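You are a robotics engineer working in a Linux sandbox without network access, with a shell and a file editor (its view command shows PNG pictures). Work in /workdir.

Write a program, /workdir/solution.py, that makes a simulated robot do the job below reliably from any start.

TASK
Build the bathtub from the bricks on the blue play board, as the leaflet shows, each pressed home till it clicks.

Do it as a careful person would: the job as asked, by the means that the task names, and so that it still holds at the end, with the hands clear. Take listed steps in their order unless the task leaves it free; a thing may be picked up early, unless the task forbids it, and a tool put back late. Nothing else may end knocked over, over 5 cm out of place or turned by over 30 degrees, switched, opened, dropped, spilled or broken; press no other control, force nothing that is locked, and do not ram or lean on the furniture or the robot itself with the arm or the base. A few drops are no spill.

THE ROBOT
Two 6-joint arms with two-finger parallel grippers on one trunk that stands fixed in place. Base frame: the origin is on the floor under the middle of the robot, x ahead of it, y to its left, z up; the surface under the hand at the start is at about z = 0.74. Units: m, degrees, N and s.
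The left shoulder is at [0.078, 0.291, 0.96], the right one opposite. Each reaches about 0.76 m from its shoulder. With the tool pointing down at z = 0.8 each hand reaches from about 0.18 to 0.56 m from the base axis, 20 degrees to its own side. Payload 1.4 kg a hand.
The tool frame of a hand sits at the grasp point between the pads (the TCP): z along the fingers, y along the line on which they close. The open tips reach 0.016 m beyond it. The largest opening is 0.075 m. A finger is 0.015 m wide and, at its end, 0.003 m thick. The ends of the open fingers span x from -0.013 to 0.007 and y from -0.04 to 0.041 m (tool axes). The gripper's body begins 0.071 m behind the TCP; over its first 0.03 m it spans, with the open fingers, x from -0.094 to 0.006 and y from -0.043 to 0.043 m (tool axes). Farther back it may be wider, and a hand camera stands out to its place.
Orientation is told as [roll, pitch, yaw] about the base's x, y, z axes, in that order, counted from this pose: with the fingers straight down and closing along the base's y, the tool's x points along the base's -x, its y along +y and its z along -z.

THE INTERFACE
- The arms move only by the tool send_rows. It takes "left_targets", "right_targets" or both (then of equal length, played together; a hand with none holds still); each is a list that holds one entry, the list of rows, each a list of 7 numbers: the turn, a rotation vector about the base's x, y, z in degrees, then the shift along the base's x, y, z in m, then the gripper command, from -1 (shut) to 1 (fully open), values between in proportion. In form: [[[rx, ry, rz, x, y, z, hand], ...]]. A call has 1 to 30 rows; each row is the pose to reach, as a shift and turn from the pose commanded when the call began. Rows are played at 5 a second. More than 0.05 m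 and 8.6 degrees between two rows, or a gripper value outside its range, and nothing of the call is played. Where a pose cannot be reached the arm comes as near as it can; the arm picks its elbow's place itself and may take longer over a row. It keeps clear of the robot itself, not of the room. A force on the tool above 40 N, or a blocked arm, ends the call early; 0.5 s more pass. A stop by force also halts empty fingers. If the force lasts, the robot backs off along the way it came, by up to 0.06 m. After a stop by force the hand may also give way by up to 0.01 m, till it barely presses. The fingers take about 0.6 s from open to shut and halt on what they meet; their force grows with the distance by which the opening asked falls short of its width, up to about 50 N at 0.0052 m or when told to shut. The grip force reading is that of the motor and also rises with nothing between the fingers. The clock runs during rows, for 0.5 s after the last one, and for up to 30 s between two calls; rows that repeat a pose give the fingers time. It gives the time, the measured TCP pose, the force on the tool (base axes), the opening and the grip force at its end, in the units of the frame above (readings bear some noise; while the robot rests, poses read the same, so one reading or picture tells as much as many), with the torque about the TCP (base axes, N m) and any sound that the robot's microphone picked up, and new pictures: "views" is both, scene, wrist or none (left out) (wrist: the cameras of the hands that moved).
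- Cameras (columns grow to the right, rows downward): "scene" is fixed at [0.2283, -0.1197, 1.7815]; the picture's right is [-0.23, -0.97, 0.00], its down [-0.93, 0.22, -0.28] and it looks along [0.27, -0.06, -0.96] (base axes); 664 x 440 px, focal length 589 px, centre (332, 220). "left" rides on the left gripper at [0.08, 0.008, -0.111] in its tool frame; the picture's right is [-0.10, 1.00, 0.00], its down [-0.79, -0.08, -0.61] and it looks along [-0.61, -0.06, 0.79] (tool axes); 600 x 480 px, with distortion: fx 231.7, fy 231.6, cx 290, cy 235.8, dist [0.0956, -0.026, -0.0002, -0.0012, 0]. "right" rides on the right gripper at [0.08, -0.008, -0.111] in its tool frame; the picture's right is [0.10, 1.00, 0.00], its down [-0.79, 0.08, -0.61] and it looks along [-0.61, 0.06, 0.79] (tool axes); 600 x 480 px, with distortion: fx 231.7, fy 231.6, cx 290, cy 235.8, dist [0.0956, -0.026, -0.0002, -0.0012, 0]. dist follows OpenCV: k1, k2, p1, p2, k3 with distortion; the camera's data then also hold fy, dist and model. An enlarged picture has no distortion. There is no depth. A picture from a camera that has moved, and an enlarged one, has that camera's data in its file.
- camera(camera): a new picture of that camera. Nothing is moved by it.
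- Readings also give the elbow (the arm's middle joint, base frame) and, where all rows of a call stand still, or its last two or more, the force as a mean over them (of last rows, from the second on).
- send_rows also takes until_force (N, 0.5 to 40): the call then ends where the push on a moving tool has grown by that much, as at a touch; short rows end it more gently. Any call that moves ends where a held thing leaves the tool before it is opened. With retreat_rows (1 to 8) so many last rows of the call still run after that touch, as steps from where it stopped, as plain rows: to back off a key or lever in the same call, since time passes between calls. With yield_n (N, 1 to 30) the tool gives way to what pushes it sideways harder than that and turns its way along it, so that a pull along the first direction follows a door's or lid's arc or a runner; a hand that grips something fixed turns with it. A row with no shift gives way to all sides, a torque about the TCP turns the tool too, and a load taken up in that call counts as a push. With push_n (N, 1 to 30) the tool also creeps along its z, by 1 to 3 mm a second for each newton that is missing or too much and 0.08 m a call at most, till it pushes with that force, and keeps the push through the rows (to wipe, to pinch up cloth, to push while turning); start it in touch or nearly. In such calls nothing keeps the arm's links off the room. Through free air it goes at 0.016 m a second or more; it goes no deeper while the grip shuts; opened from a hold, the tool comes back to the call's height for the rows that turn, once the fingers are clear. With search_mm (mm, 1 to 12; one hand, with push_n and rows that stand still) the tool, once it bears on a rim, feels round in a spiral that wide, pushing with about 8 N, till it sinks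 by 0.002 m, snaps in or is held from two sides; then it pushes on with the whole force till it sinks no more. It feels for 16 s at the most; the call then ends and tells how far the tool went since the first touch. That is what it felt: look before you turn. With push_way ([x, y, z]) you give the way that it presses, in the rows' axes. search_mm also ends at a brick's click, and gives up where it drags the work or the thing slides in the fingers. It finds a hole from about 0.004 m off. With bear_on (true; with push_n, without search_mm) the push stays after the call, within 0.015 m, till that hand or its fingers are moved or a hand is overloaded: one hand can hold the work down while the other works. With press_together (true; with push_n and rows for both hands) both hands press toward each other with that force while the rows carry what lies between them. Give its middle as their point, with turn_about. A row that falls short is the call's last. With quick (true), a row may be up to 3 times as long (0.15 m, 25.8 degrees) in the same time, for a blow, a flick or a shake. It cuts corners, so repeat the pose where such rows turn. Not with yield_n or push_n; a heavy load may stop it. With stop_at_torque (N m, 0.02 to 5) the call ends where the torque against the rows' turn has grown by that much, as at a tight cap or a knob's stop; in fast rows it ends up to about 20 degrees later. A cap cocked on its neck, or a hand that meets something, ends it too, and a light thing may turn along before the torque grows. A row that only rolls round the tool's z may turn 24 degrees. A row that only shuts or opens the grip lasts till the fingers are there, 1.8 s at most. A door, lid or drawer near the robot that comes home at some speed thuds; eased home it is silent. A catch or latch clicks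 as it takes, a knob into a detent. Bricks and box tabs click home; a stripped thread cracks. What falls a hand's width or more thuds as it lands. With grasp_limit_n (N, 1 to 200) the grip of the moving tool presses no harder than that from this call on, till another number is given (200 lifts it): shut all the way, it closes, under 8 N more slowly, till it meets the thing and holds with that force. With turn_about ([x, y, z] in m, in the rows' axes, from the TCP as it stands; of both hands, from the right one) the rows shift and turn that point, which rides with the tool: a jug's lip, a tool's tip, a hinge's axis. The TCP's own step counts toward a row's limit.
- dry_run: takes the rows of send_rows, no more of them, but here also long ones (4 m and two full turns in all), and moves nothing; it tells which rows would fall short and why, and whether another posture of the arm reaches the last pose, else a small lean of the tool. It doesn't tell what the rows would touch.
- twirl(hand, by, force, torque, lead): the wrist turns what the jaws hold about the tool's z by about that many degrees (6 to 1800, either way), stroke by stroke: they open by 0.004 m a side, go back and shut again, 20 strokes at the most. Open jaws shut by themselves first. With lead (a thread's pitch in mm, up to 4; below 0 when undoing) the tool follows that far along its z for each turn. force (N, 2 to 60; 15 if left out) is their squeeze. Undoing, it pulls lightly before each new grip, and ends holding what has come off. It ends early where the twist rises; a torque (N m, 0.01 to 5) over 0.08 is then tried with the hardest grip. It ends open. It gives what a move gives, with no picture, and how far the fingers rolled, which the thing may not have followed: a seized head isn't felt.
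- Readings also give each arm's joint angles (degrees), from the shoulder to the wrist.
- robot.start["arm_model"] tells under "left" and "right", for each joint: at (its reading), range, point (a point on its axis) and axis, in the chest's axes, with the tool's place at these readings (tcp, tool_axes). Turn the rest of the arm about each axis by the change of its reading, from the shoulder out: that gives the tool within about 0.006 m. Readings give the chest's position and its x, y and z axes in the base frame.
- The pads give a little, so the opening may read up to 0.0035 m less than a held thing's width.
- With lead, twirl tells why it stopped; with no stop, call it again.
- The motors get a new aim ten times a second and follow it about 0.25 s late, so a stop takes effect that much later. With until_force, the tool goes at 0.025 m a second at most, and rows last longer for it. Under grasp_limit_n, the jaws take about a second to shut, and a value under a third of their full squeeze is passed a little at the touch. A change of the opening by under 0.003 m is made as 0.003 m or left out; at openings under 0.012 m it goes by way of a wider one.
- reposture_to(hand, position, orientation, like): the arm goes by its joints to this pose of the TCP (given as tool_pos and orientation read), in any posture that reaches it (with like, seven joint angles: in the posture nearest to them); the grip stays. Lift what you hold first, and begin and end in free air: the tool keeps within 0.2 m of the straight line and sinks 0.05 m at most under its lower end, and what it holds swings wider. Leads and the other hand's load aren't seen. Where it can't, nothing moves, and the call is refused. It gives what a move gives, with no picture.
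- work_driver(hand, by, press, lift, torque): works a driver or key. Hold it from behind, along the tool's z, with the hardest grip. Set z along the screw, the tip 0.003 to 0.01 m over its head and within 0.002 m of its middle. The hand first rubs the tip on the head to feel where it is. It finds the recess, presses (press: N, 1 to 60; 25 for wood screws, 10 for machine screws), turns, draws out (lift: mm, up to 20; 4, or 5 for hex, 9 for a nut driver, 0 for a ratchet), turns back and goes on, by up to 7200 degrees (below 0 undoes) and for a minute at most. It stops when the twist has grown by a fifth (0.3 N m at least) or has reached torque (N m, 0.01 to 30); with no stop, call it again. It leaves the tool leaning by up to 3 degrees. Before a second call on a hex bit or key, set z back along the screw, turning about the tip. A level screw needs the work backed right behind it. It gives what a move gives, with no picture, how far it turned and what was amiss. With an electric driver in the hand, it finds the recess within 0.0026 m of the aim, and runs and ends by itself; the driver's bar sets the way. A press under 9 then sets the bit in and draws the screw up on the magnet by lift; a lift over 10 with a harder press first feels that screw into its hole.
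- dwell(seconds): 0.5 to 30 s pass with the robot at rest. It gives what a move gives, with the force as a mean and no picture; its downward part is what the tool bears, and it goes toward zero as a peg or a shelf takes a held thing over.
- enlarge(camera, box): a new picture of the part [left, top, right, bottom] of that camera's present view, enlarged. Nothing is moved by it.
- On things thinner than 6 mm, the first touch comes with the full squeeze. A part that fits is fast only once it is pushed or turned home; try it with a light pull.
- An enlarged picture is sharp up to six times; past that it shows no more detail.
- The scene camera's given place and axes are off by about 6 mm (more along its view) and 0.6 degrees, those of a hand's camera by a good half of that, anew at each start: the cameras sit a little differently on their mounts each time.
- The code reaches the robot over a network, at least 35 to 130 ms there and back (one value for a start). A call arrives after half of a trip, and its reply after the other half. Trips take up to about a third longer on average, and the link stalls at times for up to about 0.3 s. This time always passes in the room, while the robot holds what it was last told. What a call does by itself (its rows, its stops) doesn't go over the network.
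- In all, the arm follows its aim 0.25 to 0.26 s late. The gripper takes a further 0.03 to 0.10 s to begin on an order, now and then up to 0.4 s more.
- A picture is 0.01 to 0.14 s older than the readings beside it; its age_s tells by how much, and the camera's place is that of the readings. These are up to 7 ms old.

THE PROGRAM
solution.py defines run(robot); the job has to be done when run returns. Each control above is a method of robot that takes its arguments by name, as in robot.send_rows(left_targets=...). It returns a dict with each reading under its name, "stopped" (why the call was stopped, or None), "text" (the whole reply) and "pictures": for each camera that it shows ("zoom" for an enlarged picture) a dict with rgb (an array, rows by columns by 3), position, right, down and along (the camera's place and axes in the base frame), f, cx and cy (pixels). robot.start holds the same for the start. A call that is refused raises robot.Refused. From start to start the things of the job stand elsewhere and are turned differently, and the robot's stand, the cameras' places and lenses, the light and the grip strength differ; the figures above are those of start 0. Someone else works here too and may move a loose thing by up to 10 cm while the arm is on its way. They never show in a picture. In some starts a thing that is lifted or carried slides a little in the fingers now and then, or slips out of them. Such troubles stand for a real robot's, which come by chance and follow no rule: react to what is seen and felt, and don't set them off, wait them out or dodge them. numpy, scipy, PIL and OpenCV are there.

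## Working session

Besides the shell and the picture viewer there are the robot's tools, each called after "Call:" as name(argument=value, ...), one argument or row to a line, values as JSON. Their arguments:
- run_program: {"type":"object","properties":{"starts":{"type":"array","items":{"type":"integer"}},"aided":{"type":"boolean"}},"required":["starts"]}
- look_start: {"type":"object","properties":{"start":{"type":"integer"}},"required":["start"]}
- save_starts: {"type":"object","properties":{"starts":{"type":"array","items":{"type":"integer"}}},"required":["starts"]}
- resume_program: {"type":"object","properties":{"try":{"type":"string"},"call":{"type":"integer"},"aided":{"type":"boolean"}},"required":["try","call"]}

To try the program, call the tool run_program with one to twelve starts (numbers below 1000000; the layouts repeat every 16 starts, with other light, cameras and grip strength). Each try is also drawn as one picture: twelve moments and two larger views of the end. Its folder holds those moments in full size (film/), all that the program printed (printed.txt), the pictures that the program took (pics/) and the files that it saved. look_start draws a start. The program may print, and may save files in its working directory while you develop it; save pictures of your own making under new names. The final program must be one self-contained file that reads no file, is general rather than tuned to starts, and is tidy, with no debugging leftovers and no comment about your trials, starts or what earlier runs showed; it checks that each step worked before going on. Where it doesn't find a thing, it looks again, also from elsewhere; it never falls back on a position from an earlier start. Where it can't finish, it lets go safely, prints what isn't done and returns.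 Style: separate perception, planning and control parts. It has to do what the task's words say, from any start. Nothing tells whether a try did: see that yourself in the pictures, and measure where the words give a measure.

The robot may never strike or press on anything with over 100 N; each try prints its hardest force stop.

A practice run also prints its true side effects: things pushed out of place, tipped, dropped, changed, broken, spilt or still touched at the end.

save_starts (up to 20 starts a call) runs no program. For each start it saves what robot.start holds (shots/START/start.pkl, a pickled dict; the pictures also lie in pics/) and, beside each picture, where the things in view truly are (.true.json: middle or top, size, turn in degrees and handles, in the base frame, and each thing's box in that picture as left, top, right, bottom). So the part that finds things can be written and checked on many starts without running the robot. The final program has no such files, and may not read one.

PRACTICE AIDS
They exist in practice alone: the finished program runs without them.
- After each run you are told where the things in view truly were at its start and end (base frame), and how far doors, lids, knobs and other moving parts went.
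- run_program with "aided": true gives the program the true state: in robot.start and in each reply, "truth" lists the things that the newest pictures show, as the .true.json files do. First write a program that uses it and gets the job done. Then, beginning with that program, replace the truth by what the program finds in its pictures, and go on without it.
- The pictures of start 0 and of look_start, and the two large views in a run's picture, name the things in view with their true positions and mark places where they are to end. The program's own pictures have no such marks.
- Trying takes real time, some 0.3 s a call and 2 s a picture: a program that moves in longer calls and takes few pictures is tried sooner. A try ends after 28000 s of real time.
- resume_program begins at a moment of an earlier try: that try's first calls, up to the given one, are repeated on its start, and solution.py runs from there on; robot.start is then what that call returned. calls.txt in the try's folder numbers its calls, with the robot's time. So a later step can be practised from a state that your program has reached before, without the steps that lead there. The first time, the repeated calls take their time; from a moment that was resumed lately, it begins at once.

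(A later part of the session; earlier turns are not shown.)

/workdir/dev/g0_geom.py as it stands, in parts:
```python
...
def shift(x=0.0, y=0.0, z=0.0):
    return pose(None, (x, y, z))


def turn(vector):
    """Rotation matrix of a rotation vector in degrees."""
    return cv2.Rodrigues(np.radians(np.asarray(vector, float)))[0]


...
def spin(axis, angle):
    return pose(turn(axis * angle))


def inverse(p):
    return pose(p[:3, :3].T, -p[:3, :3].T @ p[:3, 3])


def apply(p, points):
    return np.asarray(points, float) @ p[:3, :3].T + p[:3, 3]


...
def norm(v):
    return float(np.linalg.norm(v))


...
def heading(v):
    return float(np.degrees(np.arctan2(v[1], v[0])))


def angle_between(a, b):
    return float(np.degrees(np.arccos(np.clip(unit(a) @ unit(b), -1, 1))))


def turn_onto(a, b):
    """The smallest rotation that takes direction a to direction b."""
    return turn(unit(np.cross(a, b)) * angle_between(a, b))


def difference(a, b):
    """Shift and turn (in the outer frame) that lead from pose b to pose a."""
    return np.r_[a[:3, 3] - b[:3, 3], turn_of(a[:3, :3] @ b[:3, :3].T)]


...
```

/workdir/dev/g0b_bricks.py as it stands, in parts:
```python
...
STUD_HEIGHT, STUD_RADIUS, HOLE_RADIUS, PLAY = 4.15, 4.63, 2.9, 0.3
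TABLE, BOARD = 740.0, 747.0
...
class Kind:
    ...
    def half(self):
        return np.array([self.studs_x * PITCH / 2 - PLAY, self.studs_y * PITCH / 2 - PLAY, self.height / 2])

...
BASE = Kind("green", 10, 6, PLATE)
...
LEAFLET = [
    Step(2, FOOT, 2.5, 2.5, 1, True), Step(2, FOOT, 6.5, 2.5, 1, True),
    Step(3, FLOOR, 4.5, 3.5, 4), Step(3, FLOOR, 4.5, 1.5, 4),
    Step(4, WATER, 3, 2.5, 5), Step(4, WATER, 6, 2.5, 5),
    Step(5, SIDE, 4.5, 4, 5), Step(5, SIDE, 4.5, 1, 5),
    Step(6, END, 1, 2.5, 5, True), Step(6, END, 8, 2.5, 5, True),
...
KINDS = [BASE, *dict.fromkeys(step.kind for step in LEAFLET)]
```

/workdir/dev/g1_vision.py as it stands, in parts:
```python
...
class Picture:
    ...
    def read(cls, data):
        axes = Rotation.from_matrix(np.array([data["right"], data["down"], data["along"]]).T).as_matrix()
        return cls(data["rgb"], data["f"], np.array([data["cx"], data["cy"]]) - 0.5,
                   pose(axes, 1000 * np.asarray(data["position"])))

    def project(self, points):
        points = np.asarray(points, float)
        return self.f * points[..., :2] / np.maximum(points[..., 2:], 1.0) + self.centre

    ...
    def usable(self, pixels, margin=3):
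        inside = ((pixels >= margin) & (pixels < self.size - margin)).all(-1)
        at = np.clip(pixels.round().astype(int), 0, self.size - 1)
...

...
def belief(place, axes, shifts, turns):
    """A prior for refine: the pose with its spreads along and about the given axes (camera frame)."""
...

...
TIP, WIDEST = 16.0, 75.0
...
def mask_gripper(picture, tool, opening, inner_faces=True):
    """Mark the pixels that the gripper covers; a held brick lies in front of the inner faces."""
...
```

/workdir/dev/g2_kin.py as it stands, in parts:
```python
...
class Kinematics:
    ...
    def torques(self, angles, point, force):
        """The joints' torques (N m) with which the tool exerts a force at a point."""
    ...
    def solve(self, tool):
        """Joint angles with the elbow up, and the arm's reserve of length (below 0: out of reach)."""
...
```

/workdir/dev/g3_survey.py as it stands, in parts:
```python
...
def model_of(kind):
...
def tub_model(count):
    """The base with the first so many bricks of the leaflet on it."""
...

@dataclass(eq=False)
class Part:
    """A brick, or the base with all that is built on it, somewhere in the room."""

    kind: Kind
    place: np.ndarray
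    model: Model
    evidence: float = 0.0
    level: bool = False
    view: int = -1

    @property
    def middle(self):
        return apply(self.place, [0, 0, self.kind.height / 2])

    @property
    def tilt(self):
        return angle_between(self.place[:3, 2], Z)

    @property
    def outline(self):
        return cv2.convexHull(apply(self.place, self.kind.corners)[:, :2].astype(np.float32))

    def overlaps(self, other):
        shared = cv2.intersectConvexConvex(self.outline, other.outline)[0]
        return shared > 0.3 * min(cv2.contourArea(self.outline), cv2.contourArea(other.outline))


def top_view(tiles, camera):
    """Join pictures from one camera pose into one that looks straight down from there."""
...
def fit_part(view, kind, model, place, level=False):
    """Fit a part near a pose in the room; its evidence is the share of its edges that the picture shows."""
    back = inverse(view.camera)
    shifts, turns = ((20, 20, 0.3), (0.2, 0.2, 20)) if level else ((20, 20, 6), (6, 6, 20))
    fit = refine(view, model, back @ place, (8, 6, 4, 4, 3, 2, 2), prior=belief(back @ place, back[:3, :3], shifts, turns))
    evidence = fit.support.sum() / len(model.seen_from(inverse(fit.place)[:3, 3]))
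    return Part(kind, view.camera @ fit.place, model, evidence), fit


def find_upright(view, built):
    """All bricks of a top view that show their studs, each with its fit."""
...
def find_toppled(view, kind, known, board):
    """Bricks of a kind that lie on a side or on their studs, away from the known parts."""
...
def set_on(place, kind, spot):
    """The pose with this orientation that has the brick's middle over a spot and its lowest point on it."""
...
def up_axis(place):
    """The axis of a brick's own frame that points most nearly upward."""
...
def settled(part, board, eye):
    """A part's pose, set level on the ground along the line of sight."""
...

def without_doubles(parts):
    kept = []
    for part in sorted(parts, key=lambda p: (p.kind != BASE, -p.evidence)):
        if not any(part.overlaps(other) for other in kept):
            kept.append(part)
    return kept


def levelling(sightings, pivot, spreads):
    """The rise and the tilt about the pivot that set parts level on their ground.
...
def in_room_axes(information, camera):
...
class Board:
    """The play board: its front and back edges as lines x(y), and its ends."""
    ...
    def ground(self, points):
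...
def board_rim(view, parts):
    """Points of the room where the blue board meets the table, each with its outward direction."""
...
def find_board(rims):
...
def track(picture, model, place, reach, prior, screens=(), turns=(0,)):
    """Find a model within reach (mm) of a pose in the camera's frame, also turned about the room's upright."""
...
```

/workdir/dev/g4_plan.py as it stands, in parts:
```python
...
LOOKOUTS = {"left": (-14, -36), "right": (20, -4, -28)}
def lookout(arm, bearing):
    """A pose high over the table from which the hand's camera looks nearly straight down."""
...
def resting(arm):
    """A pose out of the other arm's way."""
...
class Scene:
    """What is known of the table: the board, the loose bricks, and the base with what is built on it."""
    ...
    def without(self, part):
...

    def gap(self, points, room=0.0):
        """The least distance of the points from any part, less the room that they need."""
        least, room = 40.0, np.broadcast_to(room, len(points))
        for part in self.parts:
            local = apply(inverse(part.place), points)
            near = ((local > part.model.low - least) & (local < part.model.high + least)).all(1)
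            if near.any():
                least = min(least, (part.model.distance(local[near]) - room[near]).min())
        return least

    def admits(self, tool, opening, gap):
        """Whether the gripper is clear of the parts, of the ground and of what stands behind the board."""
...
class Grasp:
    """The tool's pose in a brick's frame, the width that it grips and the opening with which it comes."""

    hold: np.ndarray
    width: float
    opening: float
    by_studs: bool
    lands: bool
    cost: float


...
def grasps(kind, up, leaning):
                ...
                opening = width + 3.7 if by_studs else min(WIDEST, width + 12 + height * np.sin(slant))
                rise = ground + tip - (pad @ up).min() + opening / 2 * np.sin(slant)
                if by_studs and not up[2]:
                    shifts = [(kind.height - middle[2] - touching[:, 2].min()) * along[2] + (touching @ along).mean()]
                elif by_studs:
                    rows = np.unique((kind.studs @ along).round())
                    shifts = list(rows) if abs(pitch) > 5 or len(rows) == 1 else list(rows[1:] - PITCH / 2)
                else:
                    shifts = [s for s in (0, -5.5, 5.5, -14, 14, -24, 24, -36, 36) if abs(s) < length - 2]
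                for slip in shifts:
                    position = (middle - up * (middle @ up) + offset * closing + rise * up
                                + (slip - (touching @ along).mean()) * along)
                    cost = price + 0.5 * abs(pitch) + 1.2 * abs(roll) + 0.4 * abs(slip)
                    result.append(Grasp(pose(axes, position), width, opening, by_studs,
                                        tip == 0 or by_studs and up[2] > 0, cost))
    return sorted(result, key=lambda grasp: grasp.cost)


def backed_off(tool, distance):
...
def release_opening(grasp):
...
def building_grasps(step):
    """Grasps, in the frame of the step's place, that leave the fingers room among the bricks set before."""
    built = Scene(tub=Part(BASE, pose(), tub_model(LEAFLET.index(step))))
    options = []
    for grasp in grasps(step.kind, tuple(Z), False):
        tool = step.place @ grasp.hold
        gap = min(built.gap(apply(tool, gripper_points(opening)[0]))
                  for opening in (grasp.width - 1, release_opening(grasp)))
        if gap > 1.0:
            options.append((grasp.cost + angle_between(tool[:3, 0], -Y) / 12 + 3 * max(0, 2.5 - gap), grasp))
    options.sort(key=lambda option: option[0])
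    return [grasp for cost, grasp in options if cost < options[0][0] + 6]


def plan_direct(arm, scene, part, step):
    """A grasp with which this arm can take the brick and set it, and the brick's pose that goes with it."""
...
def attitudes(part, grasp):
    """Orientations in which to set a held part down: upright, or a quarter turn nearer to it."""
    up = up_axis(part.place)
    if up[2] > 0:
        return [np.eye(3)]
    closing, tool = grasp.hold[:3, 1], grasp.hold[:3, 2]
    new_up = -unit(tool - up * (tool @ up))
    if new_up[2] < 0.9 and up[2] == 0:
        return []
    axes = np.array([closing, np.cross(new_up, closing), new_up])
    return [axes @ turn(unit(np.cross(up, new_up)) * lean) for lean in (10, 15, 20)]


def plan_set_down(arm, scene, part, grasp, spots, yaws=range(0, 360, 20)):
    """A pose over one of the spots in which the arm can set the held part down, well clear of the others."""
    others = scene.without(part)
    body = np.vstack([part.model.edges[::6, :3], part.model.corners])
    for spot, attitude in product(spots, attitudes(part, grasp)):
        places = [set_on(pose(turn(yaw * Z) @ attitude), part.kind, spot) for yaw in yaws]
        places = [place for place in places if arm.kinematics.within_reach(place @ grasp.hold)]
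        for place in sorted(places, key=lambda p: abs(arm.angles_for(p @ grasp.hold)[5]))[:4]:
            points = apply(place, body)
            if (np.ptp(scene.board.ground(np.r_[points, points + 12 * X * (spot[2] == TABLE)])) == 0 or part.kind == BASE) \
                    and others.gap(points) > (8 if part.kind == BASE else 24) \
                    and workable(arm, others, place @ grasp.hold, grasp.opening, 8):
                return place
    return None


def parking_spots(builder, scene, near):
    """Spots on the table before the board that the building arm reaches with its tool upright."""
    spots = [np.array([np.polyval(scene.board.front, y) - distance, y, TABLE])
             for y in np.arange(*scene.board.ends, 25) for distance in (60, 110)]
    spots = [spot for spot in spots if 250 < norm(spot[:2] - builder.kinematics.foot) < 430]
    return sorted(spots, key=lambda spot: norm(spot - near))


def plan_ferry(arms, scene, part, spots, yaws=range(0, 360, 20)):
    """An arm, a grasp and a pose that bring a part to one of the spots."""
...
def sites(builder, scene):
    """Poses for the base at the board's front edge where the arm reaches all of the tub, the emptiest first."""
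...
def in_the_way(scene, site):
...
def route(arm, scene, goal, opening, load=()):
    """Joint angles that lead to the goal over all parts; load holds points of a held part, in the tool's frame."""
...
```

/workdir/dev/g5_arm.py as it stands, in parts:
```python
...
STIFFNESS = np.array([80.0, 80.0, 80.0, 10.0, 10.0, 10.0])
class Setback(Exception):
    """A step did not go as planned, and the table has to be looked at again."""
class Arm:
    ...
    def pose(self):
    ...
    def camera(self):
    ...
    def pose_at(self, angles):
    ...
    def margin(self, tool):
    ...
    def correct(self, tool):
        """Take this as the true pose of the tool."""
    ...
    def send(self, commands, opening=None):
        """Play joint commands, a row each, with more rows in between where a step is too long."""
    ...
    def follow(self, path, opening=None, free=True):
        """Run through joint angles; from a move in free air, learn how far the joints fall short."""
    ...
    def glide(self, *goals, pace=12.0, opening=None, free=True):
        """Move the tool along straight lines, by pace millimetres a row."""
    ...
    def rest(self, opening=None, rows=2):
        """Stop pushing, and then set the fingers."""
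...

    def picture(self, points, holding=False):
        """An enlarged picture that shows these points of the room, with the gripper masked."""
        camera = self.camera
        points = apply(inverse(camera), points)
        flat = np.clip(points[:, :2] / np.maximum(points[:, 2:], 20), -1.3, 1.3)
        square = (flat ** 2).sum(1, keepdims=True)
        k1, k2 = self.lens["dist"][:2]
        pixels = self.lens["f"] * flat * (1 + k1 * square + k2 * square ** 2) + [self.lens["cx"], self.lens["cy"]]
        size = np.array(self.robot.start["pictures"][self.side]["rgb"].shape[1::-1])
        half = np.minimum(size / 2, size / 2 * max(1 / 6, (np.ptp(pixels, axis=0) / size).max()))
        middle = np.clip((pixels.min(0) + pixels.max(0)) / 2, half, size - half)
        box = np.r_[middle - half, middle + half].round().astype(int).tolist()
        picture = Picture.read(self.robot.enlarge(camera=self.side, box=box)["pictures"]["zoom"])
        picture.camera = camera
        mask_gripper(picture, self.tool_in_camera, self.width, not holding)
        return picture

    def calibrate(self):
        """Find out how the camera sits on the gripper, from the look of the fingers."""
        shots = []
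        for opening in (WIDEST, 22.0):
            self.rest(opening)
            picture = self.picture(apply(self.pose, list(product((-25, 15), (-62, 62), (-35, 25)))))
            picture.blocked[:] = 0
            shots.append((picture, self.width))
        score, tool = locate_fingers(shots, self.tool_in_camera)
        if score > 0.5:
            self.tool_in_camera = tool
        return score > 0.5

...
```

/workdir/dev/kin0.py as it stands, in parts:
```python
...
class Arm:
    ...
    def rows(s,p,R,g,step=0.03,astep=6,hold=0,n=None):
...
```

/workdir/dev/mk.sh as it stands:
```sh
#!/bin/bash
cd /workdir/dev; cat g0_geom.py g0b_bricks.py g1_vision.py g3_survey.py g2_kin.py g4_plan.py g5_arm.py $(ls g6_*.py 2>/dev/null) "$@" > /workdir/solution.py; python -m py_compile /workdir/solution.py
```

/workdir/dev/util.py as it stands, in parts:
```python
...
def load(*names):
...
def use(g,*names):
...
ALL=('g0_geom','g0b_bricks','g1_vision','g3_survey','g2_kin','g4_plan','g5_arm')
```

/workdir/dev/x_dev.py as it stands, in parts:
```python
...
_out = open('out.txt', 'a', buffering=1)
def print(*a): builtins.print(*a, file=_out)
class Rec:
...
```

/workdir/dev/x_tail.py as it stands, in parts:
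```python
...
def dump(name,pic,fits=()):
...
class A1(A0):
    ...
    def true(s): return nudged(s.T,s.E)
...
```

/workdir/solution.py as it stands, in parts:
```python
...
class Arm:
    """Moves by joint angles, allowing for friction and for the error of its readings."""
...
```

```bash
cd /workdir; sed -i 's/(0, -5.5, 5.5, -14, 14, -24, 24, -36, 36)/(0, -4.2, 4.2, -14, 14, -24, 24, -36, 36)/' dev/g4_plan.py; cat >> dev/util.py <<'E'
def names(g): return {'green base':g['BASE'],'yellow':g['FOOT'],'white two-by-eight':g['FLOOR'],'blue two':g['WATER'],'white one-by-six':g['SIDE'],'white one-by-four':g['END'],'pink':g['BATHER'],'brown':g['TRAY'],'purple':g['SOAP'],'grey one':g['PIPE'],'red':g['HOT'],'blue round':g['COLD'],'grey two':g['SPOUT']}
E
cat > /tmp/p.py <<'E'
import sys,time; sys.path.insert(0,'/workdir/dev')
from util import *
use(globals(),*ALL); N=names(globals())
class R: pass
for st in map(int,sys.argv[1:]):
    r=R(); r.start=pickle.load(open(f'shots/{st}/start.pkl','rb')); arms=[Arm(r,'right'),Arm(r,'left')]
    tr={}
    for f in glob.glob(f'shots/{st}/pics/*.true.json'):
        j=json.load(open(f)); j=j['things'] if isinstance(j,dict) else j
        for t in j: tr[t['name'],tuple(t['centre'])]=t
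    sc=Scene(Board(np.array([0,437.]),np.array([0,655.]),(-680,290)))
    for t in tr.values():
        k=[v for n,v in N.items() if t['name'].startswith(n)]
        if not k: continue
        k=k[0]; c=np.array(t['centre'])*1000; P=spin(Z,t['yaw'])
        if t['tilt']>60:
            P=(P@spin(X,90)) if not k.round else spin(Y,-90)@spin(Z,-90)
            if P[0,2]>0: P=spin(Z,180)@P
        elif t['tilt']: P=spin(Y,-t['tilt'])@P
        p=Part(k,set_on(P,k,(c[0],c[1],t['foot_top_z'][0]*1000)),model_of(k))
        if k==BASE: sc.tub=p
        else: sc.loose.append(p)
    t0=time.process_time(); S=sites(arms[0],sc); out=[]
    bl=in_the_way(sc,S[0]); base=sc.tub
    def show(p,pl):
        if pl is None: return '**%s NONE**'%p.kind
        a,g,place=pl; pit=np.degrees(np.arcsin(g.hold[:3,0]@up_axis(p.place))); ro=np.degrees(np.arcsin(g.hold[:3,1]@up_axis(p.place)))
        return '%s%d%s:%s%s p%d%s'%(p.kind.colour[:2],len(p.kind.studs),'L'*(p.tilt>60),a.side[0],'S'*g.by_studs,round(pit),' r%d'%round(ro) if abs(ro)>1 else '')
    for p in bl:
        pl=plan_ferry(arms,sc,p,parking_spots(arms[0],sc,p.middle)); out.append('!'+show(p,pl)); sc.loose.remove(p)
    out.append(show(base,plan_ferry(arms[:1],sc,base,[S[0][:3,3]],(90,-90))))
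    sc.tub=Part(BASE,S[0],tub_model(18)); nd=0
    for p in list(sc.loose):
        step=[s for s in LEAFLET if s.kind==p.kind][0]
        if plan_direct(arms[0],sc,p,step): nd+=1; continue
        out.append(show(p,plan_ferry(arms,sc,p,parking_spots(arms[0],sc,p.middle))))
    print(st,'n',len(sc.loose)+len(bl),'site',S[0][:2,3],'t %.0f'%(time.process_time()-t0),'direct',nd,' '.join(out))
E
python /tmp/p.py 0 1 2 3 4 5 6 7 & python /tmp/p.py 8 9 10 11 12 13 14 15; wait
```

```text
8 n 15 site [ 487. -215.] t 7 direct 4 gr60:rS p5 ye8:l p-30 wh16:l p-15 bl6:r p-15 wh6:r p-35 wh4:r p-30 wh4L:l p-35 pi4:r p0 r8 br4:l p-5 pu2:r p-15 gr2:r p-5 re1:l p10
9 n 15 site [ 487. -185.] t 1 direct 5 gr60:rS p-5 ye8:l p-25 ye8:l p0 wh16:l p0 bl6:r p0 wh6:l p-30 wh4:r p-20 wh4:r p15 pi4:l p-35 br4:l p-5 gr2:r p-20
10 n 15 site [ 487. -230.] t 2 direct 4 gr60:rS p0 ye8:l p-30 ye8:l p0 wh16:l p5 bl6:r p-30 bl6:r p-25 wh6:l p5 r-8 wh4L:r p-35 pi4:r p-35 br4:l p0 pu2:r p0 r-8 gr2:r p-15
11 n 15 site [ 487. -170.] t 2 direct 6 gr60:rS p0 ye8:l p-25 ye8:l p0 wh16:l p0 bl6:r p0 bl6:r p-30 wh6:l p30 wh4:r p-30 pi4:l p-35 br4:l p0
12 n 15 site [ 487. -245.] t 1 direct 6 gr60:rS p0 ye8:l p-30 wh16:l p-15 bl6:r p-35 bl6:r p-5 wh6:l p15 r-8 wh4:r p0 pi4:r p10 br4:l p0 gr2:r p-30
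13 n 15 site [ 487. -245.] t 2 direct 5 gr60:rS p0 ye8:l p-30 ye8:l p0 wh16:r p5 bl6:r p0 wh6:r p0 r-15 wh6:rS p-40 wh4:r p-35 pi4:r p-30 br4:l p0 gr2:r p0
14 n 15 site [ 487. -140.] t 2 direct 4 gr60:rS p0 ye8:l p-20 ye8:l p0 wh16:l p0 bl6:r p0 wh6:l p5 wh4:r p-20 wh4:l p0 pi4:l p-30 pu2:r p5 r8 gr2:r p20 re1:l p0
15 n 15 site [ 487. -200.] t 2 direct 4 gr60:rS p0 ye8:l p0 r-15 wh16:r p-30 bl6:r p5 bl6:r p-15 wh6:l p0 wh4:r p-40 wh4:l p0 pi4:l p-40 br4:l p0 pu2:r p-30 re1:l p15
0 n 15 site [ 487. -215.] t 7 direct 6 gr60:rS p0 ye8:l p0 wh16:l p-15 bl6:r p0 wh6:l p5 r-8 wh4:r p0 r-15 pi4:r p5 r-8 br4:l p0 gr2:r p0 re1:l p-35
1 n 15 site [ 487. -170.] t 2 direct 4 gr60:rS p0 ye8:l p-30 ye8:l p0 wh16:l p-15 bl6:r p-40 wh6:r p-35 wh6:l p-35 wh4L:r p-35 pi4:r p-30 br4:l p0 gr2:r p-10 re1:l p5 r8
2 n 15 site [ 487. -140.] t 1 direct 5 gr60:rS p0 ye8:l p-25 ye8:l p0 wh16:l p0 bl6:r p-10 bl6:r p-20 wh6:r p0 r15 wh6:l p0 wh4:l p-40 br4:l p0 re1:l p20
3 n 15 site [ 487. -155.] t 2 direct 3 gr60:rS p0 ye8:l p-20 ye8:l p0 wh16:l p0 bl6:r p-15 bl6:r p-10 wh6:l p0 wh4:r p25 wh4:l p0 pi4:l p-25 br4:l p0 gr2:r p-10 re1:l p-30
4 n 15 site [ 487. -230.] t 5 direct 4 gr60:rS p0 ye8:l p0 wh16:l p-15 bl6:r p-40 bl6:r p10 wh6:rS p-40 wh4:r p-10 pi4:l p-25 br4:l p0 pu2:r p-25 re1:r p5 r8 bl1:l p0
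5 n 15 site [ 487. -140.] t 3 direct 4 gr60:rS p0 ye8:l p-25 ye8:l p0 wh16:l p0 bl6:r p-25 wh6L:lS p-35 wh4:l p0 pi4:l p-30 br4:l p-5 pu2:r p-25 gr2:r p-15 re1:l p10
6 n 15 site [ 487. -245.] t 2 direct 5 gr60:rS p0 ye8:l p-30 ye8:l p0 wh16:l p-15 bl6:r p-35 wh6:l p5 r-8 wh4:r p-15 br4:l p-30 pu2:r p-20 gr2:r p0 r15 re1:l p0
7 n 15 site [ 487. -170.] t 3 direct 5 gr60:rS p0 ye8:l p-25 wh16:l p0 wh6:r p5 r8 wh6:l p-30 wh4:r p15 r8 wh4L:l p-35 pi4:l p-35 br4:l p0 gr2:r p-30 re1:l p0
```

```bash
cd /workdir/dev; python - <<'E'
s=open('g4_plan.py').read()
s=s.replace('''    """The tool's pose in a brick's frame, the width that it grips and the opening with which it comes."""

    hold: np.ndarray
''','''    """The tool's pose in a brick's frame before and after the fingers shut, and how wide they are."""

    hold: np.ndarray
    shut: np.ndarray
''')
s=s.replace('''                    result.append(Grasp(pose(axes, position), width, opening, by_studs,
                                        tip == 0 or by_studs and up[2] > 0, cost))''','''                    upright = pose(axes @ turn(-roll * X), position)
                    hold = pose(axes, position + (upright[:3, 2] - axes[:, 2]) @ closing * closing * (TIP - 6))
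                    result.append(Grasp(hold, upright, width, opening, by_studs,
                                        tip == 0 or by_studs and up[2] > 0, cost))''')
s=s.replace('''    closing, tool = grasp.hold[:3, 1], grasp.hold[:3, 2]''','''    closing, tool = grasp.shut[:3, 1], grasp.shut[:3, 2]''')
a=s.index('def plan_set_down'); b=s.index('def parking_spots')
s=s[:a]+s[a:b].replace('grasp.hold','grasp.shut')+s[b:]
a=s.index('@dataclass\nclass Scene'); b=s.index('    def gap(self')
scene_head=s[a:b]
s=s.replace('''    def gap(self, points, room=0.0):''','''    def missing(self, built):
        """The kinds of which fewer are known than the rest of the leaflet needs."""
        needed = [BASE] + [step.kind for step in LEAFLET[built:]]
        return [kind for kind in KINDS if sum(part.kind == kind for part in self.parts) < needed.count(kind)]

    def take_in(self, view, seen, built):
        """Replace what was known of the area that a view covers by what is seen there."""
        back = inverse(view.camera)
        kept = [part for part in self.parts if part.view is view or part.fresh
                or not view.usable(view.project(apply(back @ part.place, part.kind.corners)), 12).all()]
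        needed = [BASE] + [step.kind for step in LEAFLET[built:]]
        self.loose, self.tub = [], None
        for part in without_doubles(kept + seen):
            if part.kind in needed:
                needed.remove(part.kind)
                if part.kind == BASE:
                    self.tub = part
                else:
                    self.loose.append(part)

    def gap(self, points, room=0.0):''')
s=s.replace('if part.view is view or part.fresh\n                or not','if part.fresh\n                or not')
open('g4_plan.py','w').write(s)
s=open('g3_survey.py').read()
s=s.replace('''    view: int = -1
''','''    fresh: bool = False
    view: object = None
''')
s=s.replace('''    for part in sorted(parts, key=lambda p: (p.kind != BASE, -p.evidence)):''','''    for part in sorted(parts, key=lambda p: (p.kind != BASE, -p.evidence - 0.3 * p.fresh)):''')
s=s.replace('''        shared = cv2.intersectConvexConvex(self.outline, other.outline)[0]
''','''        if self.kind == other.kind and norm(self.middle - other.middle) < 24:
            return True
        shared = cv2.intersectConvexConvex(self.outline, other.outline)[0]
''')
s=s.replace('''    return Part(kind, view.camera @ fit.place, model, evidence), fit''','''    return Part(kind, view.camera @ fit.place, model, evidence, level, True, view), fit''')
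s=s.replace('''def without_doubles(parts):''','''def grounded(view, part, board):
    """The part level on its ground, unless the view plainly shows it leaning."""
    place = settled(part, board, view.camera[:3, 3])
    level, _ = fit_part(view, part.kind, part.model, place, level=True)
    if level.evidence > part.evidence - 0.03 or part.tilt < 2.5:
        level.place = settled(level, board, view.camera[:3, 3])
        return level
    rise = TABLE - apply(part.place, part.kind.corners)[:, 2].min()
    if rise > -6:
        sight = part.middle - view.camera[:3, 3]
        part.place = shift(*sight * rise / sight[2]) @ part.place
    return part


def without_doubles(parts):''')
open('g3_survey.py','w').write(s)
s=open('g5_arm.py').read()
s=s.replace('''    def picture(self, points, holding=False):''','''    def lower(self, goal):
        """Go down to a pose and on till something bears the tool."""
        for extra in (5, 10, 16):
            target = shift(0, 0, -extra) @ goal
            self.glide(target, pace=7, free=False)
            if self.pose[2, 3] - target[2, 3] > 3:
                break
        self.rest(rows=1)

    def hop(self, point, error):
        """Lift the tool a little by the shoulder, mend an error (x, y, yaw) at a point by the wrist, and land."""
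        angles, tool = self.angles, self.pose
        local = shift(*apply(inverse(tool), point))
        effects = np.array([difference(self.pose_at(angles + unit_step) @ local, tool @ local)[[0, 1, 5]]
                            for unit_step in np.eye(6)[3:]]).T
        change = np.r_[0, 0, 0, np.linalg.solve(effects, -np.asarray(error))]
        kick = np.sign(change) * (np.array([0, 0, 0, 0.8, 0.7, 0.6]) * (np.abs(change) > [0, 0, 0, 0.04, 0.04, 0.12])
                                  + 1.2 * np.minimum(np.abs(change), 0.3))
        aim, shoulder = angles + self.sag + change, np.eye(6)[1]
        self.send([aim - 2 * shoulder - change, aim - 2 * shoulder + kick, aim - 1.4 * shoulder,
                   aim + 0.8 * shoulder, aim + 1.6 * shoulder])

    def press(self, point, force):
        """Press straight down through a point with this force, and let up again."""
        angles = self.angles
        bend = np.degrees(self.kinematics.torques(angles, point, -force * Z) / STIFFNESS)
        self.send([angles + self.sag + share * bend for share in (0.2, 0.4, 0.6, 0.8, 1, 1)])
        log('press', force, self.reply[self.side + '_ft_force'], self.reply[self.side + '_torque'], 'dq', self.angles - angles, 'bend', bend, self.reply.get('heard'))
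        self.send([angles + self.sag + share * bend for share in (0.6, 0.25, 0.05)])

    def picture(self, points):''').replace('self.width, not holding)','self.width)')
open('g5_arm.py','w').write(s)
E
cat > g6_build.py <<'E'


# =============================================================================
# Control: the job
# =============================================================================


class Builder:
    """Finds the bricks, brings each within the right arm's reach, and sets it on the base."""

    def __init__(self, robot):
        self.right, self.left = self.arms = Arm(robot, "right"), Arm(robot, "left")
        self.scene, self.built = Scene(), 0
        self.active, self.calibrated, self.held = None, set(), None

    # ---- Moving about ----

    def travel(self, arm, goal, opening=None):
        """Move one arm to a pose over all parts, after the other arm has made room."""
        if self.active is not arm:
            other = self.left if arm is self.right else self.right
            other.follow(route(other, self.scene, resting(other), other.opening))
            self.active = arm
        scene, load = self.scene, []
        if self.held is not None:
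            scene = scene.without(self.held.part)
            load = [apply(inverse(self.held.hold), self.held.part.model.edges[::8, :3])]
        arm.follow(route(arm, scene, goal, max(arm.opening, opening or 0, arm.width), load), opening)
        if self.held is not None and arm.width < self.held.grasp.width - 5:
            raise Setback(f"the {self.held.part.kind} slipped out")

    # ---- Looking ----

    def view_from(self, arm, bearing):
        self.travel(arm, lookout(arm, bearing), WIDEST if arm not in self.calibrated else 6)
        if arm not in self.calibrated:
            if arm.calibrate():
                self.calibrated.add(arm)
            arm.rest(6)
        view = arm.top_view()
        found = find_upright(view, self.built)
        board = self.scene.board
        change = levelling([(part.place, in_room_axes(fit.information, view.camera),
                             BOARD if board is None else board.ground(part.middle)) for part, fit in found.items()],
                           arm.pose[:3, 3], (5, 3, 3))
        arm.correct(change @ arm.pose)
        view.camera = change @ view.camera
        for part in found:
            part.place = change @ part.place
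        keep(view, found)
        return view, list(found)

    def survey(self, near=None):
        """Look the table over till all bricks are known, first around a point if one is given."""
        scene, views = self.scene, []
        for part in scene.parts:
            part.fresh = False
        for offset in (0, 12):
            stations = [(arm, bearing + offset) for arm in (self.left, self.right) for bearing in LOOKOUTS[arm.side]]
            if near is not None:
                stations.sort(key=lambda s: abs(heading(near[:2] - s[0].kinematics.foot) - s[1])
                              + norm(near[:2] - s[0].kinematics.foot) / 10)
            for station in stations:
                views.append(self.view_from(*station))
                if near is None and station is not stations[-1]:
                    continue
                scene.board = scene.board or find_board([board_rim(*view) for view in views])
                if scene.board is None:
                    continue
                for view, parts in views:
                    scene.take_in(view, [grounded(view, part, scene.board) for part in parts], self.built)
                for view, _ in views:
                    for kind in scene.missing(self.built):
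                        if kind != BASE:
                            scene.take_in(view, find_toppled(view, kind, scene.parts, scene.board), self.built)
                views = []
                log('survey', scene.board, 'missing', [str(k) for k in scene.missing(self.built)])
                if not scene.missing(self.built):
                    return

    def sight(self, arm, part, reach, picture=None, screens=()):
        """Find a part near its known place, and mend that place and the arm's error by it."""
        if picture is None:
            picture = arm.picture(apply(part.place, part.model.corners + np.sign(part.model.corners - part.model.centre)
                                        * [reach + 4, reach + 4, 2]))
        back = inverse(picture.camera)
        screens = [*screens, *((other.model, back @ other.place) for other in self.scene.parts
                               if other is not part and (self.held is None or other is not self.held.part)
                               and norm(other.middle - part.middle) < 130)]
        tilt = 1.5 if part.level else 4
        prior = belief(back @ part.place, back[:3, :3], (15, 15, 4), (tilt, tilt, 6))
        turns = (0, -4, 4) if reach > 10 and part.kind.studs_x > 2 else (0,)
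        fit = track(picture, part.model, back @ part.place, reach, prior, screens, turns)
        show(picture, fit, 'sight')
        if fit.score < 0.5:
            self.scene.loose = self.scene.without(part).loose
            raise Setback(f"the {part.kind} is not where it was")
        found = Part(part.kind, picture.camera @ fit.place, part.model)
        up = up_axis(part.place)
        if part.level and angle_between(found.place[:3, :3] @ up, Z) < 5:
            pivot = shift(*arm.pose[:3, 3])
            change = pivot @ pose(turn_onto(found.place[:3, :3] @ up, Z)) @ inverse(pivot)
            change = shift(0, 0, part.middle[2] - apply(change, found.middle)[2]) @ change
            arm.correct(change @ arm.pose)
            found.place, picture.camera = change @ found.place, change @ picture.camera
        else:
            part.level = False
        moved = found.middle - part.middle
        log('  sight', part.kind, 'score %.2f' % fit.score, 'moved', moved, 'yaw %.1f' % difference(found.place, part.place)[5], 'E', arm.error)
        for other in self.scene.loose:
            if other is not part and other.view is part.view is not None and norm(moved) < 14:
                other.place = shift(*moved[:2]) @ other.place
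        part.place = found.place
        return norm(moved)

    def sight_held(self, arm, picture, reach, screens=()):
        """Measure how the held part sits in the fingers."""
        held = self.held
        mask_gripper(picture, arm.tool_in_camera, arm.width, inner_faces=False)
        place = arm.tool_in_camera @ inverse(held.hold)
        prior = belief(place, arm.tool_in_camera[:3, :3], (5, 2, 5), (2, 5, 2))
        fit = track(picture, held.part.model, place, reach, prior, screens)
        show(picture, fit, 'held')
        log('  held score %.2f' % fit.score, difference(inverse(arm.tool_in_camera) @ fit.place, inverse(held.grasp.shut)), 'w %.1f' % arm.width)
        if fit.score > 0.45:
            held.hold = inverse(fit.place) @ arm.tool_in_camera
        return fit.score > 0.45

    # ---- Picking up and setting down ----

    def pick(self, arm, part, grasp):
        def error():
            return apply(inverse(part.place @ grasp.hold), arm.pose[:3, 3])

        log('PICK', part.kind, arm.side, 'at', part.middle, 'tilt %.0f' % part.tilt, 'studs' * grasp.by_studs, 'tool z', (part.place @ grasp.hold)[:3, 2], 't', arm.reply['time'])
        self.travel(arm, backed_off(part.place @ grasp.hold, 40), grasp.opening)
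        self.sight(arm, part, 24)
        if not self.scene.without(part).admits(part.place @ grasp.hold, grasp.opening, 0.5) \
                or arm.margin(part.place @ grasp.hold) < 0.5:
            return False
        allowed = np.array([1.8, 1.5 if grasp.by_studs else 3.5, 1.4])
        for _ in range(5):
            if grasp.by_studs or grasp.opening - grasp.width < 11.8 or norm(error()) > 25:
                above = 9 if grasp.by_studs else 14 + (part.place @ grasp.hold)[2, 3] * 0
                arm.glide(backed_off(part.place @ grasp.hold, above if grasp.by_studs else 20))
                self.sight(arm, part, 6)
                log('  mouth', error())
            arm.glide(shift(0, 0, -1.5 * grasp.lands) @ part.place @ grasp.hold, pace=6, free=not grasp.lands)
            self.sight(arm, part, 6)
            log('  at', error())
            if (np.abs(error()) < allowed).all():
                break
            allowed += [0.3, 0.2, 0.25]
        else:
            arm.glide(backed_off(part.place @ grasp.hold, 40))
            return False
        hold = grasp.shut @ shift(*error() * [1, 0, 1])
        arm.rest(0, rows=4)
        log('  shut w %.1f of %.1f' % (arm.width, grasp.width), arm.reply[arm.side + '_grip_force'])
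        self.held = Held(part, grasp, hold)
        if not -5 < arm.width - grasp.width < 2.5:
            self.held = None
            arm.rest(grasp.opening, rows=3)
            arm.glide(backed_off(arm.pose, 40))
            raise Setback(f"the fingers did not close on the {part.kind}")
        lifted = shift(0, 0, 14) @ arm.pose
        arm.glide(lifted, backed_off(lifted, 12), pace=9)
        return True

    def set_down(self, arm, place):
        held = self.held
        part = held.part
        self.travel(arm, shift(0, 0, 22) @ place @ held.hold)
        self.sight_held(arm, arm.picture(apply(arm.pose @ inverse(held.hold), part.model.corners * 1.3 - 3 * Z)), 8)
        arm.lower(place @ held.hold)
        part.place = arm.pose @ inverse(held.hold)
        log('DOWN', part.kind, difference(part.place, place), 't', arm.reply['time'])
        part.place = settled(part, self.scene.board, part.middle + 1000 * Z)
        part.level, part.view, self.held = True, None, None
        arm.rest(held.grasp.opening, rows=3)
        arm.glide(backed_off(arm.pose, 12), backed_off(arm.pose, 40))

    def ferry(self, part, spots, arms=None, yaws=range(0, 360, 20)):
        plan = plan_ferry(arms or self.arms, self.scene, part, spots, yaws)
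        if plan is None:
            raise Setback(f"there is no way to move the {part.kind}")
        arm, grasp, place = plan
        if self.pick(arm, part, grasp):
            self.set_down(arm, place)
            return True
        return False

    def park(self, part):
        middle = (part.middle + self.scene.tub.middle) / 2
        return self.ferry(part, parking_spots(self.right, self.scene, middle))

    # ---- Building ----

    def prepare_site(self):
        """Bring the base to where the right arm reaches all of it with its tool upright."""
        tub = self.scene.tub
        site = sites(self.right, self.scene)[0]
        for part in in_the_way(self.scene, site):
            self.park(part)
        if self.ferry(tub, [site[:3, 3]], [self.right], (-90,) if self.built else (-90, 90)):
            if not self.built and tub.place[1, 0] > 0:
                tub.place = tub.place @ spin(Z, 180)

    def site_is_good(self):
        tub = self.scene.tub
        return (tub.level and (self.scene.board.ground(apply(tub.place, BASE.corners * [1, 0.8, 1])) == BOARD).all()
                and all(self.right.margin(shift(0, 0, 15) @ tub.place @ step.place @ building_grasps(step)[0].hold) > 3
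                        for step in LEAFLET[self.built:]))

    def gauge(self, step, reach):
        """How far the held brick is from its place, measured in one picture of both."""
        arm, tub, held = self.right, self.scene.tub, self.held
        span = np.maximum(step.kind.half[:2] + 6, 42) + reach
        around = np.array(list(product((-span[0], span[0]), (-span[1], span[1]), (0, 20))))
        picture = arm.picture(np.vstack([apply(tub.place @ step.place, around),
                                         apply(arm.pose @ inverse(held.hold), held.part.model.corners)]))
        self.sight(arm, tub, reach, picture, [(held.part.model, arm.tool_in_camera @ inverse(held.hold))])
        if not self.sight_held(arm, picture, min(reach, 8), [(tub.model, inverse(picture.camera) @ tub.place)]):
            raise Setback(f"the {step.kind} does not sit in the fingers as it should")
        error = difference(arm.pose @ inverse(held.hold), tub.place @ step.place)
        if step.kind.symmetry == 1:
            error[5] = 0
        log(' gauge', error, 't', arm.reply['time'])
        return error

    def set_brick(self, step):
        arm, tub, held = self.right, self.scene.tub, self.held

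        def tool(height):
            return shift(0, 0, height) @ tub.place @ step.place @ held.hold

        log('SET', step.kind)
        self.travel(arm, tool(max(tub.model.high[2] - step.place[2, 3], 0) + 12))
        self.gauge(step, 20)
        for _ in range(4):
            arm.glide(tool(STUD_HEIGHT + 6))
            self.gauge(step, 5)
            arm.glide(tool(STUD_HEIGHT - 2.5), pace=4, free=False)
            for _ in range(10):
                error = self.gauge(step, 4)
                point = (arm.pose @ inverse(held.hold))[:3, 3]
                miss = norm(error[:2]) + np.radians(abs(error[5])) * step.kind.half[0] * 0.7
                if miss < 0.55 and error[2] < STUD_HEIGHT + 1.5:
                    clicks = arm.clicks
                    arm.press(point, 27)
                    error = self.gauge(step, 4)
                    if arm.clicks > clicks and error[2] < 1:
                        return self.release(step)
                if norm(error[:2]) > 3 or norm(error[3:5]) > 2:
                    break
                arm.hop(point, error[[0, 1, 5]])
        raise Setback(f"the {step.kind} would not go home")

    def release(self, step):
        arm, tub, held = self.right, self.scene.tub, self.held
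        arm.rest(rows=1)
        arm.rest(release_opening(held.grasp), rows=3)
        self.scene.loose.remove(held.part)
        self.built, self.held = self.built + 1, None
        tub.model = tub_model(self.built)
        arm.glide(shift(0, 0, 12) @ arm.pose, shift(0, 0, 30) @ arm.pose, pace=8)
        log('DONE', self.built, 't', arm.reply['time'], 'call', arm.robot.calls)

    def advance(self):
        """Do the next thing that the job needs."""
        step = LEAFLET[self.built]
        if self.scene.tub is None or not any(part.kind == step.kind for part in self.scene.loose):
            raise Setback(f"the {BASE if self.scene.tub is None else step.kind} is not in sight")
        if not self.site_is_good():
            return self.prepare_site()
        parts = [part for part in self.scene.loose if part.kind == step.kind]
        for part in parts:
            plan = plan_direct(self.right, self.scene, part, step)
            if plan is not None:
                grasp, part.place = plan
                if self.pick(self.right, part, grasp):
                    self.set_brick(step)
                return
        self.park(min(parts, key=lambda part: norm(part.middle - self.scene.tub.middle)))


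@dataclass
class Held:
    part: Part
    grasp: Grasp
    hold: np.ndarray
E
cat >> x_dev.py <<'E'
import time, sys, traceback
log = print
_n = [0]
def show(picture, fit, tag):
    img = picture.rgb.copy(); img[picture.blocked > 0] = img[picture.blocked > 0] * 0.7
    px = picture.project(apply(fit.place, fit.rows[:, :3]))
    for p, s in zip(px, fit.support): cv2.circle(img, tuple((np.clip(p, -99, 999) * 16).round().astype(int).tolist()), 9, (255, 255, 0) if s > .4 else (255, 0, 0), -1, cv2.LINE_AA, 4)
    _n[0] += 1; cv2.imwrite('d%03d_%s.jpg' % (_n[0], tag), img[..., ::-1]); _out.write('[%d]' % _n[0])
def keep(view, found):
    _n[0] += 1; pickle.dump(dict(rgb=view.rgb, f=view.f, centre=view.centre, camera=view.camera, blocked=view.blocked), open('v%03d.pkl' % _n[0], 'wb'))
    print('[%d] view' % _n[0], ' '.join('%s%d:%d' % (p.kind.colour[:2], len(p.kind.studs), 100 * p.evidence) for p in found))
def freeze(b, calls):
    def part(p): return dict(kind=KINDS.index(p.kind), place=p.place, evidence=p.evidence, level=p.level, view=id(p.view) if p.view is not None else None)
    def arm(a): return {k: (v if k != 'reply' else {x: y for x, y in v.items() if x not in ('pictures', 'arm_model')}) for k, v in a.__dict__.items() if k not in ('robot', 'kinematics')}
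    d = dict(arms=[arm(a) for a in b.arms], board=b.scene.board.__dict__, loose=[part(p) for p in b.scene.loose], tub=part(b.scene.tub), built=b.built,
             active=b.active.side, start=b.start0)
    pickle.dump(d, open('s%04d.pkl' % calls, 'wb'))
def thaw(robot, path):
    d = pickle.load(open(path, 'rb')); robot.start = d['start']; b = Builder(robot); b.start0 = d['start']; views = {None: None}
    for a, s in zip(b.arms, d['arms']): a.__dict__.update(s)
    b.built = d['built']; b.active = b.right if d['active'] == 'right' else b.left; b.calibrated = set(b.arms)
    def part(p): k = KINDS[p['kind']]; return Part(k, p['place'], tub_model(b.built) if k == BASE else model_of(k), p['evidence'], p['level'], False, views.setdefault(p['view'], object()))
    b.scene = Scene(Board(**d['board']), [part(p) for p in d['loose']], part(d['tub']))
    robot.calls = int(path[-8:-4]); return b
E
cat > /tmp/e.py <<'E'
def run(robot):
    robot=Rec(robot); b=Builder(robot); b.start0=robot.start
    try:
        b.survey()
        while b.built<4:
            freeze(b,robot.calls); log('== call',robot.calls,'cpu %.0f'%time.process_time()); b.advance()
    except Exception: log(traceback.format_exc()[-900:])
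    pickle.dump(robot.log,open('log.pkl','wb'))
E
./mk.sh x_dev.py /tmp/e.py
```

```text
(no output)
```

Call:
run_program(
  starts=[7],
)

```text
start 7: the program ran to its end; ended at 256 s after 214 calls; force stops 0; side effects: tub model is still touched; picture: runs/024_start7/film.png
truly, at the start (base frame, m): green base plate middle [0.579, -0.161, 0.753], turned 7.0 degrees; yellow two-by-four brick middle [0.636, 0.199, 0.759], turned -90.0 degrees; yellow two-by-four brick middle [0.484, -0.056, 0.759], turned -178.0 degrees; white two-by-eight building plate middle [0.461, -0.358, 0.753], turned -88.0 degrees; white two-by-eight building plate middle [0.52, 0.074, 0.753], turned 91.0 degrees; blue two-by-three building plate middle [0.472, -0.53, 0.753], turned -111.0 degrees; blue two-by-three building plate middle [0.535, -0.316, 0.753], turned -80.0 degrees; white one-by-six brick middle [0.634, -0.333, 0.759], turned 68.0 degrees; white one-by-six brick middle [0.586, 0.085, 0.759], turned 101.0 degrees; white one-by-four brick middle [0.641, -0.428, 0.759], turned -128.0 degrees; white one-by-four brick middle [0.418, 0.03, 0.748], turned 80.0 degrees; pink round brick middle [0.618, -0.003, 0.759], turned -80.0 degrees; brown one-by-four building plate middle [0.513, 0.199, 0.753], turned 88.0 degrees; purple one-by-two brick middle [0.541, -0.395, 0.759], turned -147.0 degrees; grey one-by-two brick middle [0.62, -0.499, 0.759], turned 4.0 degrees; red round brick middle [0.558, 0.201, 0.759], turned -133.0 degrees
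truly, at the end (base frame, m): green base plate middle [0.48, -0.167, 0.754], turned 90.0 degrees; yellow two-by-four brick middle [0.479, -0.199, 0.767], turned 180.0 degrees; yellow two-by-four brick middle [0.48, -0.135, 0.767], turned 180.0 degrees; white two-by-eight building plate middle [0.496, -0.167, 0.781], turned 90.0 degrees; white two-by-eight building plate middle [0.52, 0.074, 0.753], turned 91.0 degrees; blue two-by-three building plate middle [0.472, -0.53, 0.753], turned -111.0 degrees; blue two-by-three building plate middle [0.535, -0.316, 0.753], turned -80.0 degrees; white one-by-six brick middle [0.634, -0.333, 0.759], turned 68.0 degrees; white one-by-six brick middle [0.586, 0.085, 0.759], turned 101.0 degrees; white one-by-four brick middle [0.641, -0.428, 0.759], turned -128.0 degrees; white one-by-four brick middle [0.418, 0.03, 0.748], turned 80.0 degrees; pink round brick middle [0.618, -0.003, 0.759], turned -80.0 degrees; brown one-by-four building plate middle [0.512, 0.199, 0.753], turned 88.0 degrees; purple one-by-two brick middle [0.541, -0.395, 0.759], turned -147.0 degrees; grey one-by-two brick middle [0.62, -0.499, 0.759], turned 4.0 degrees; red round brick middle [0.558, 0.201, 0.759], turned -133.0 degrees
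```

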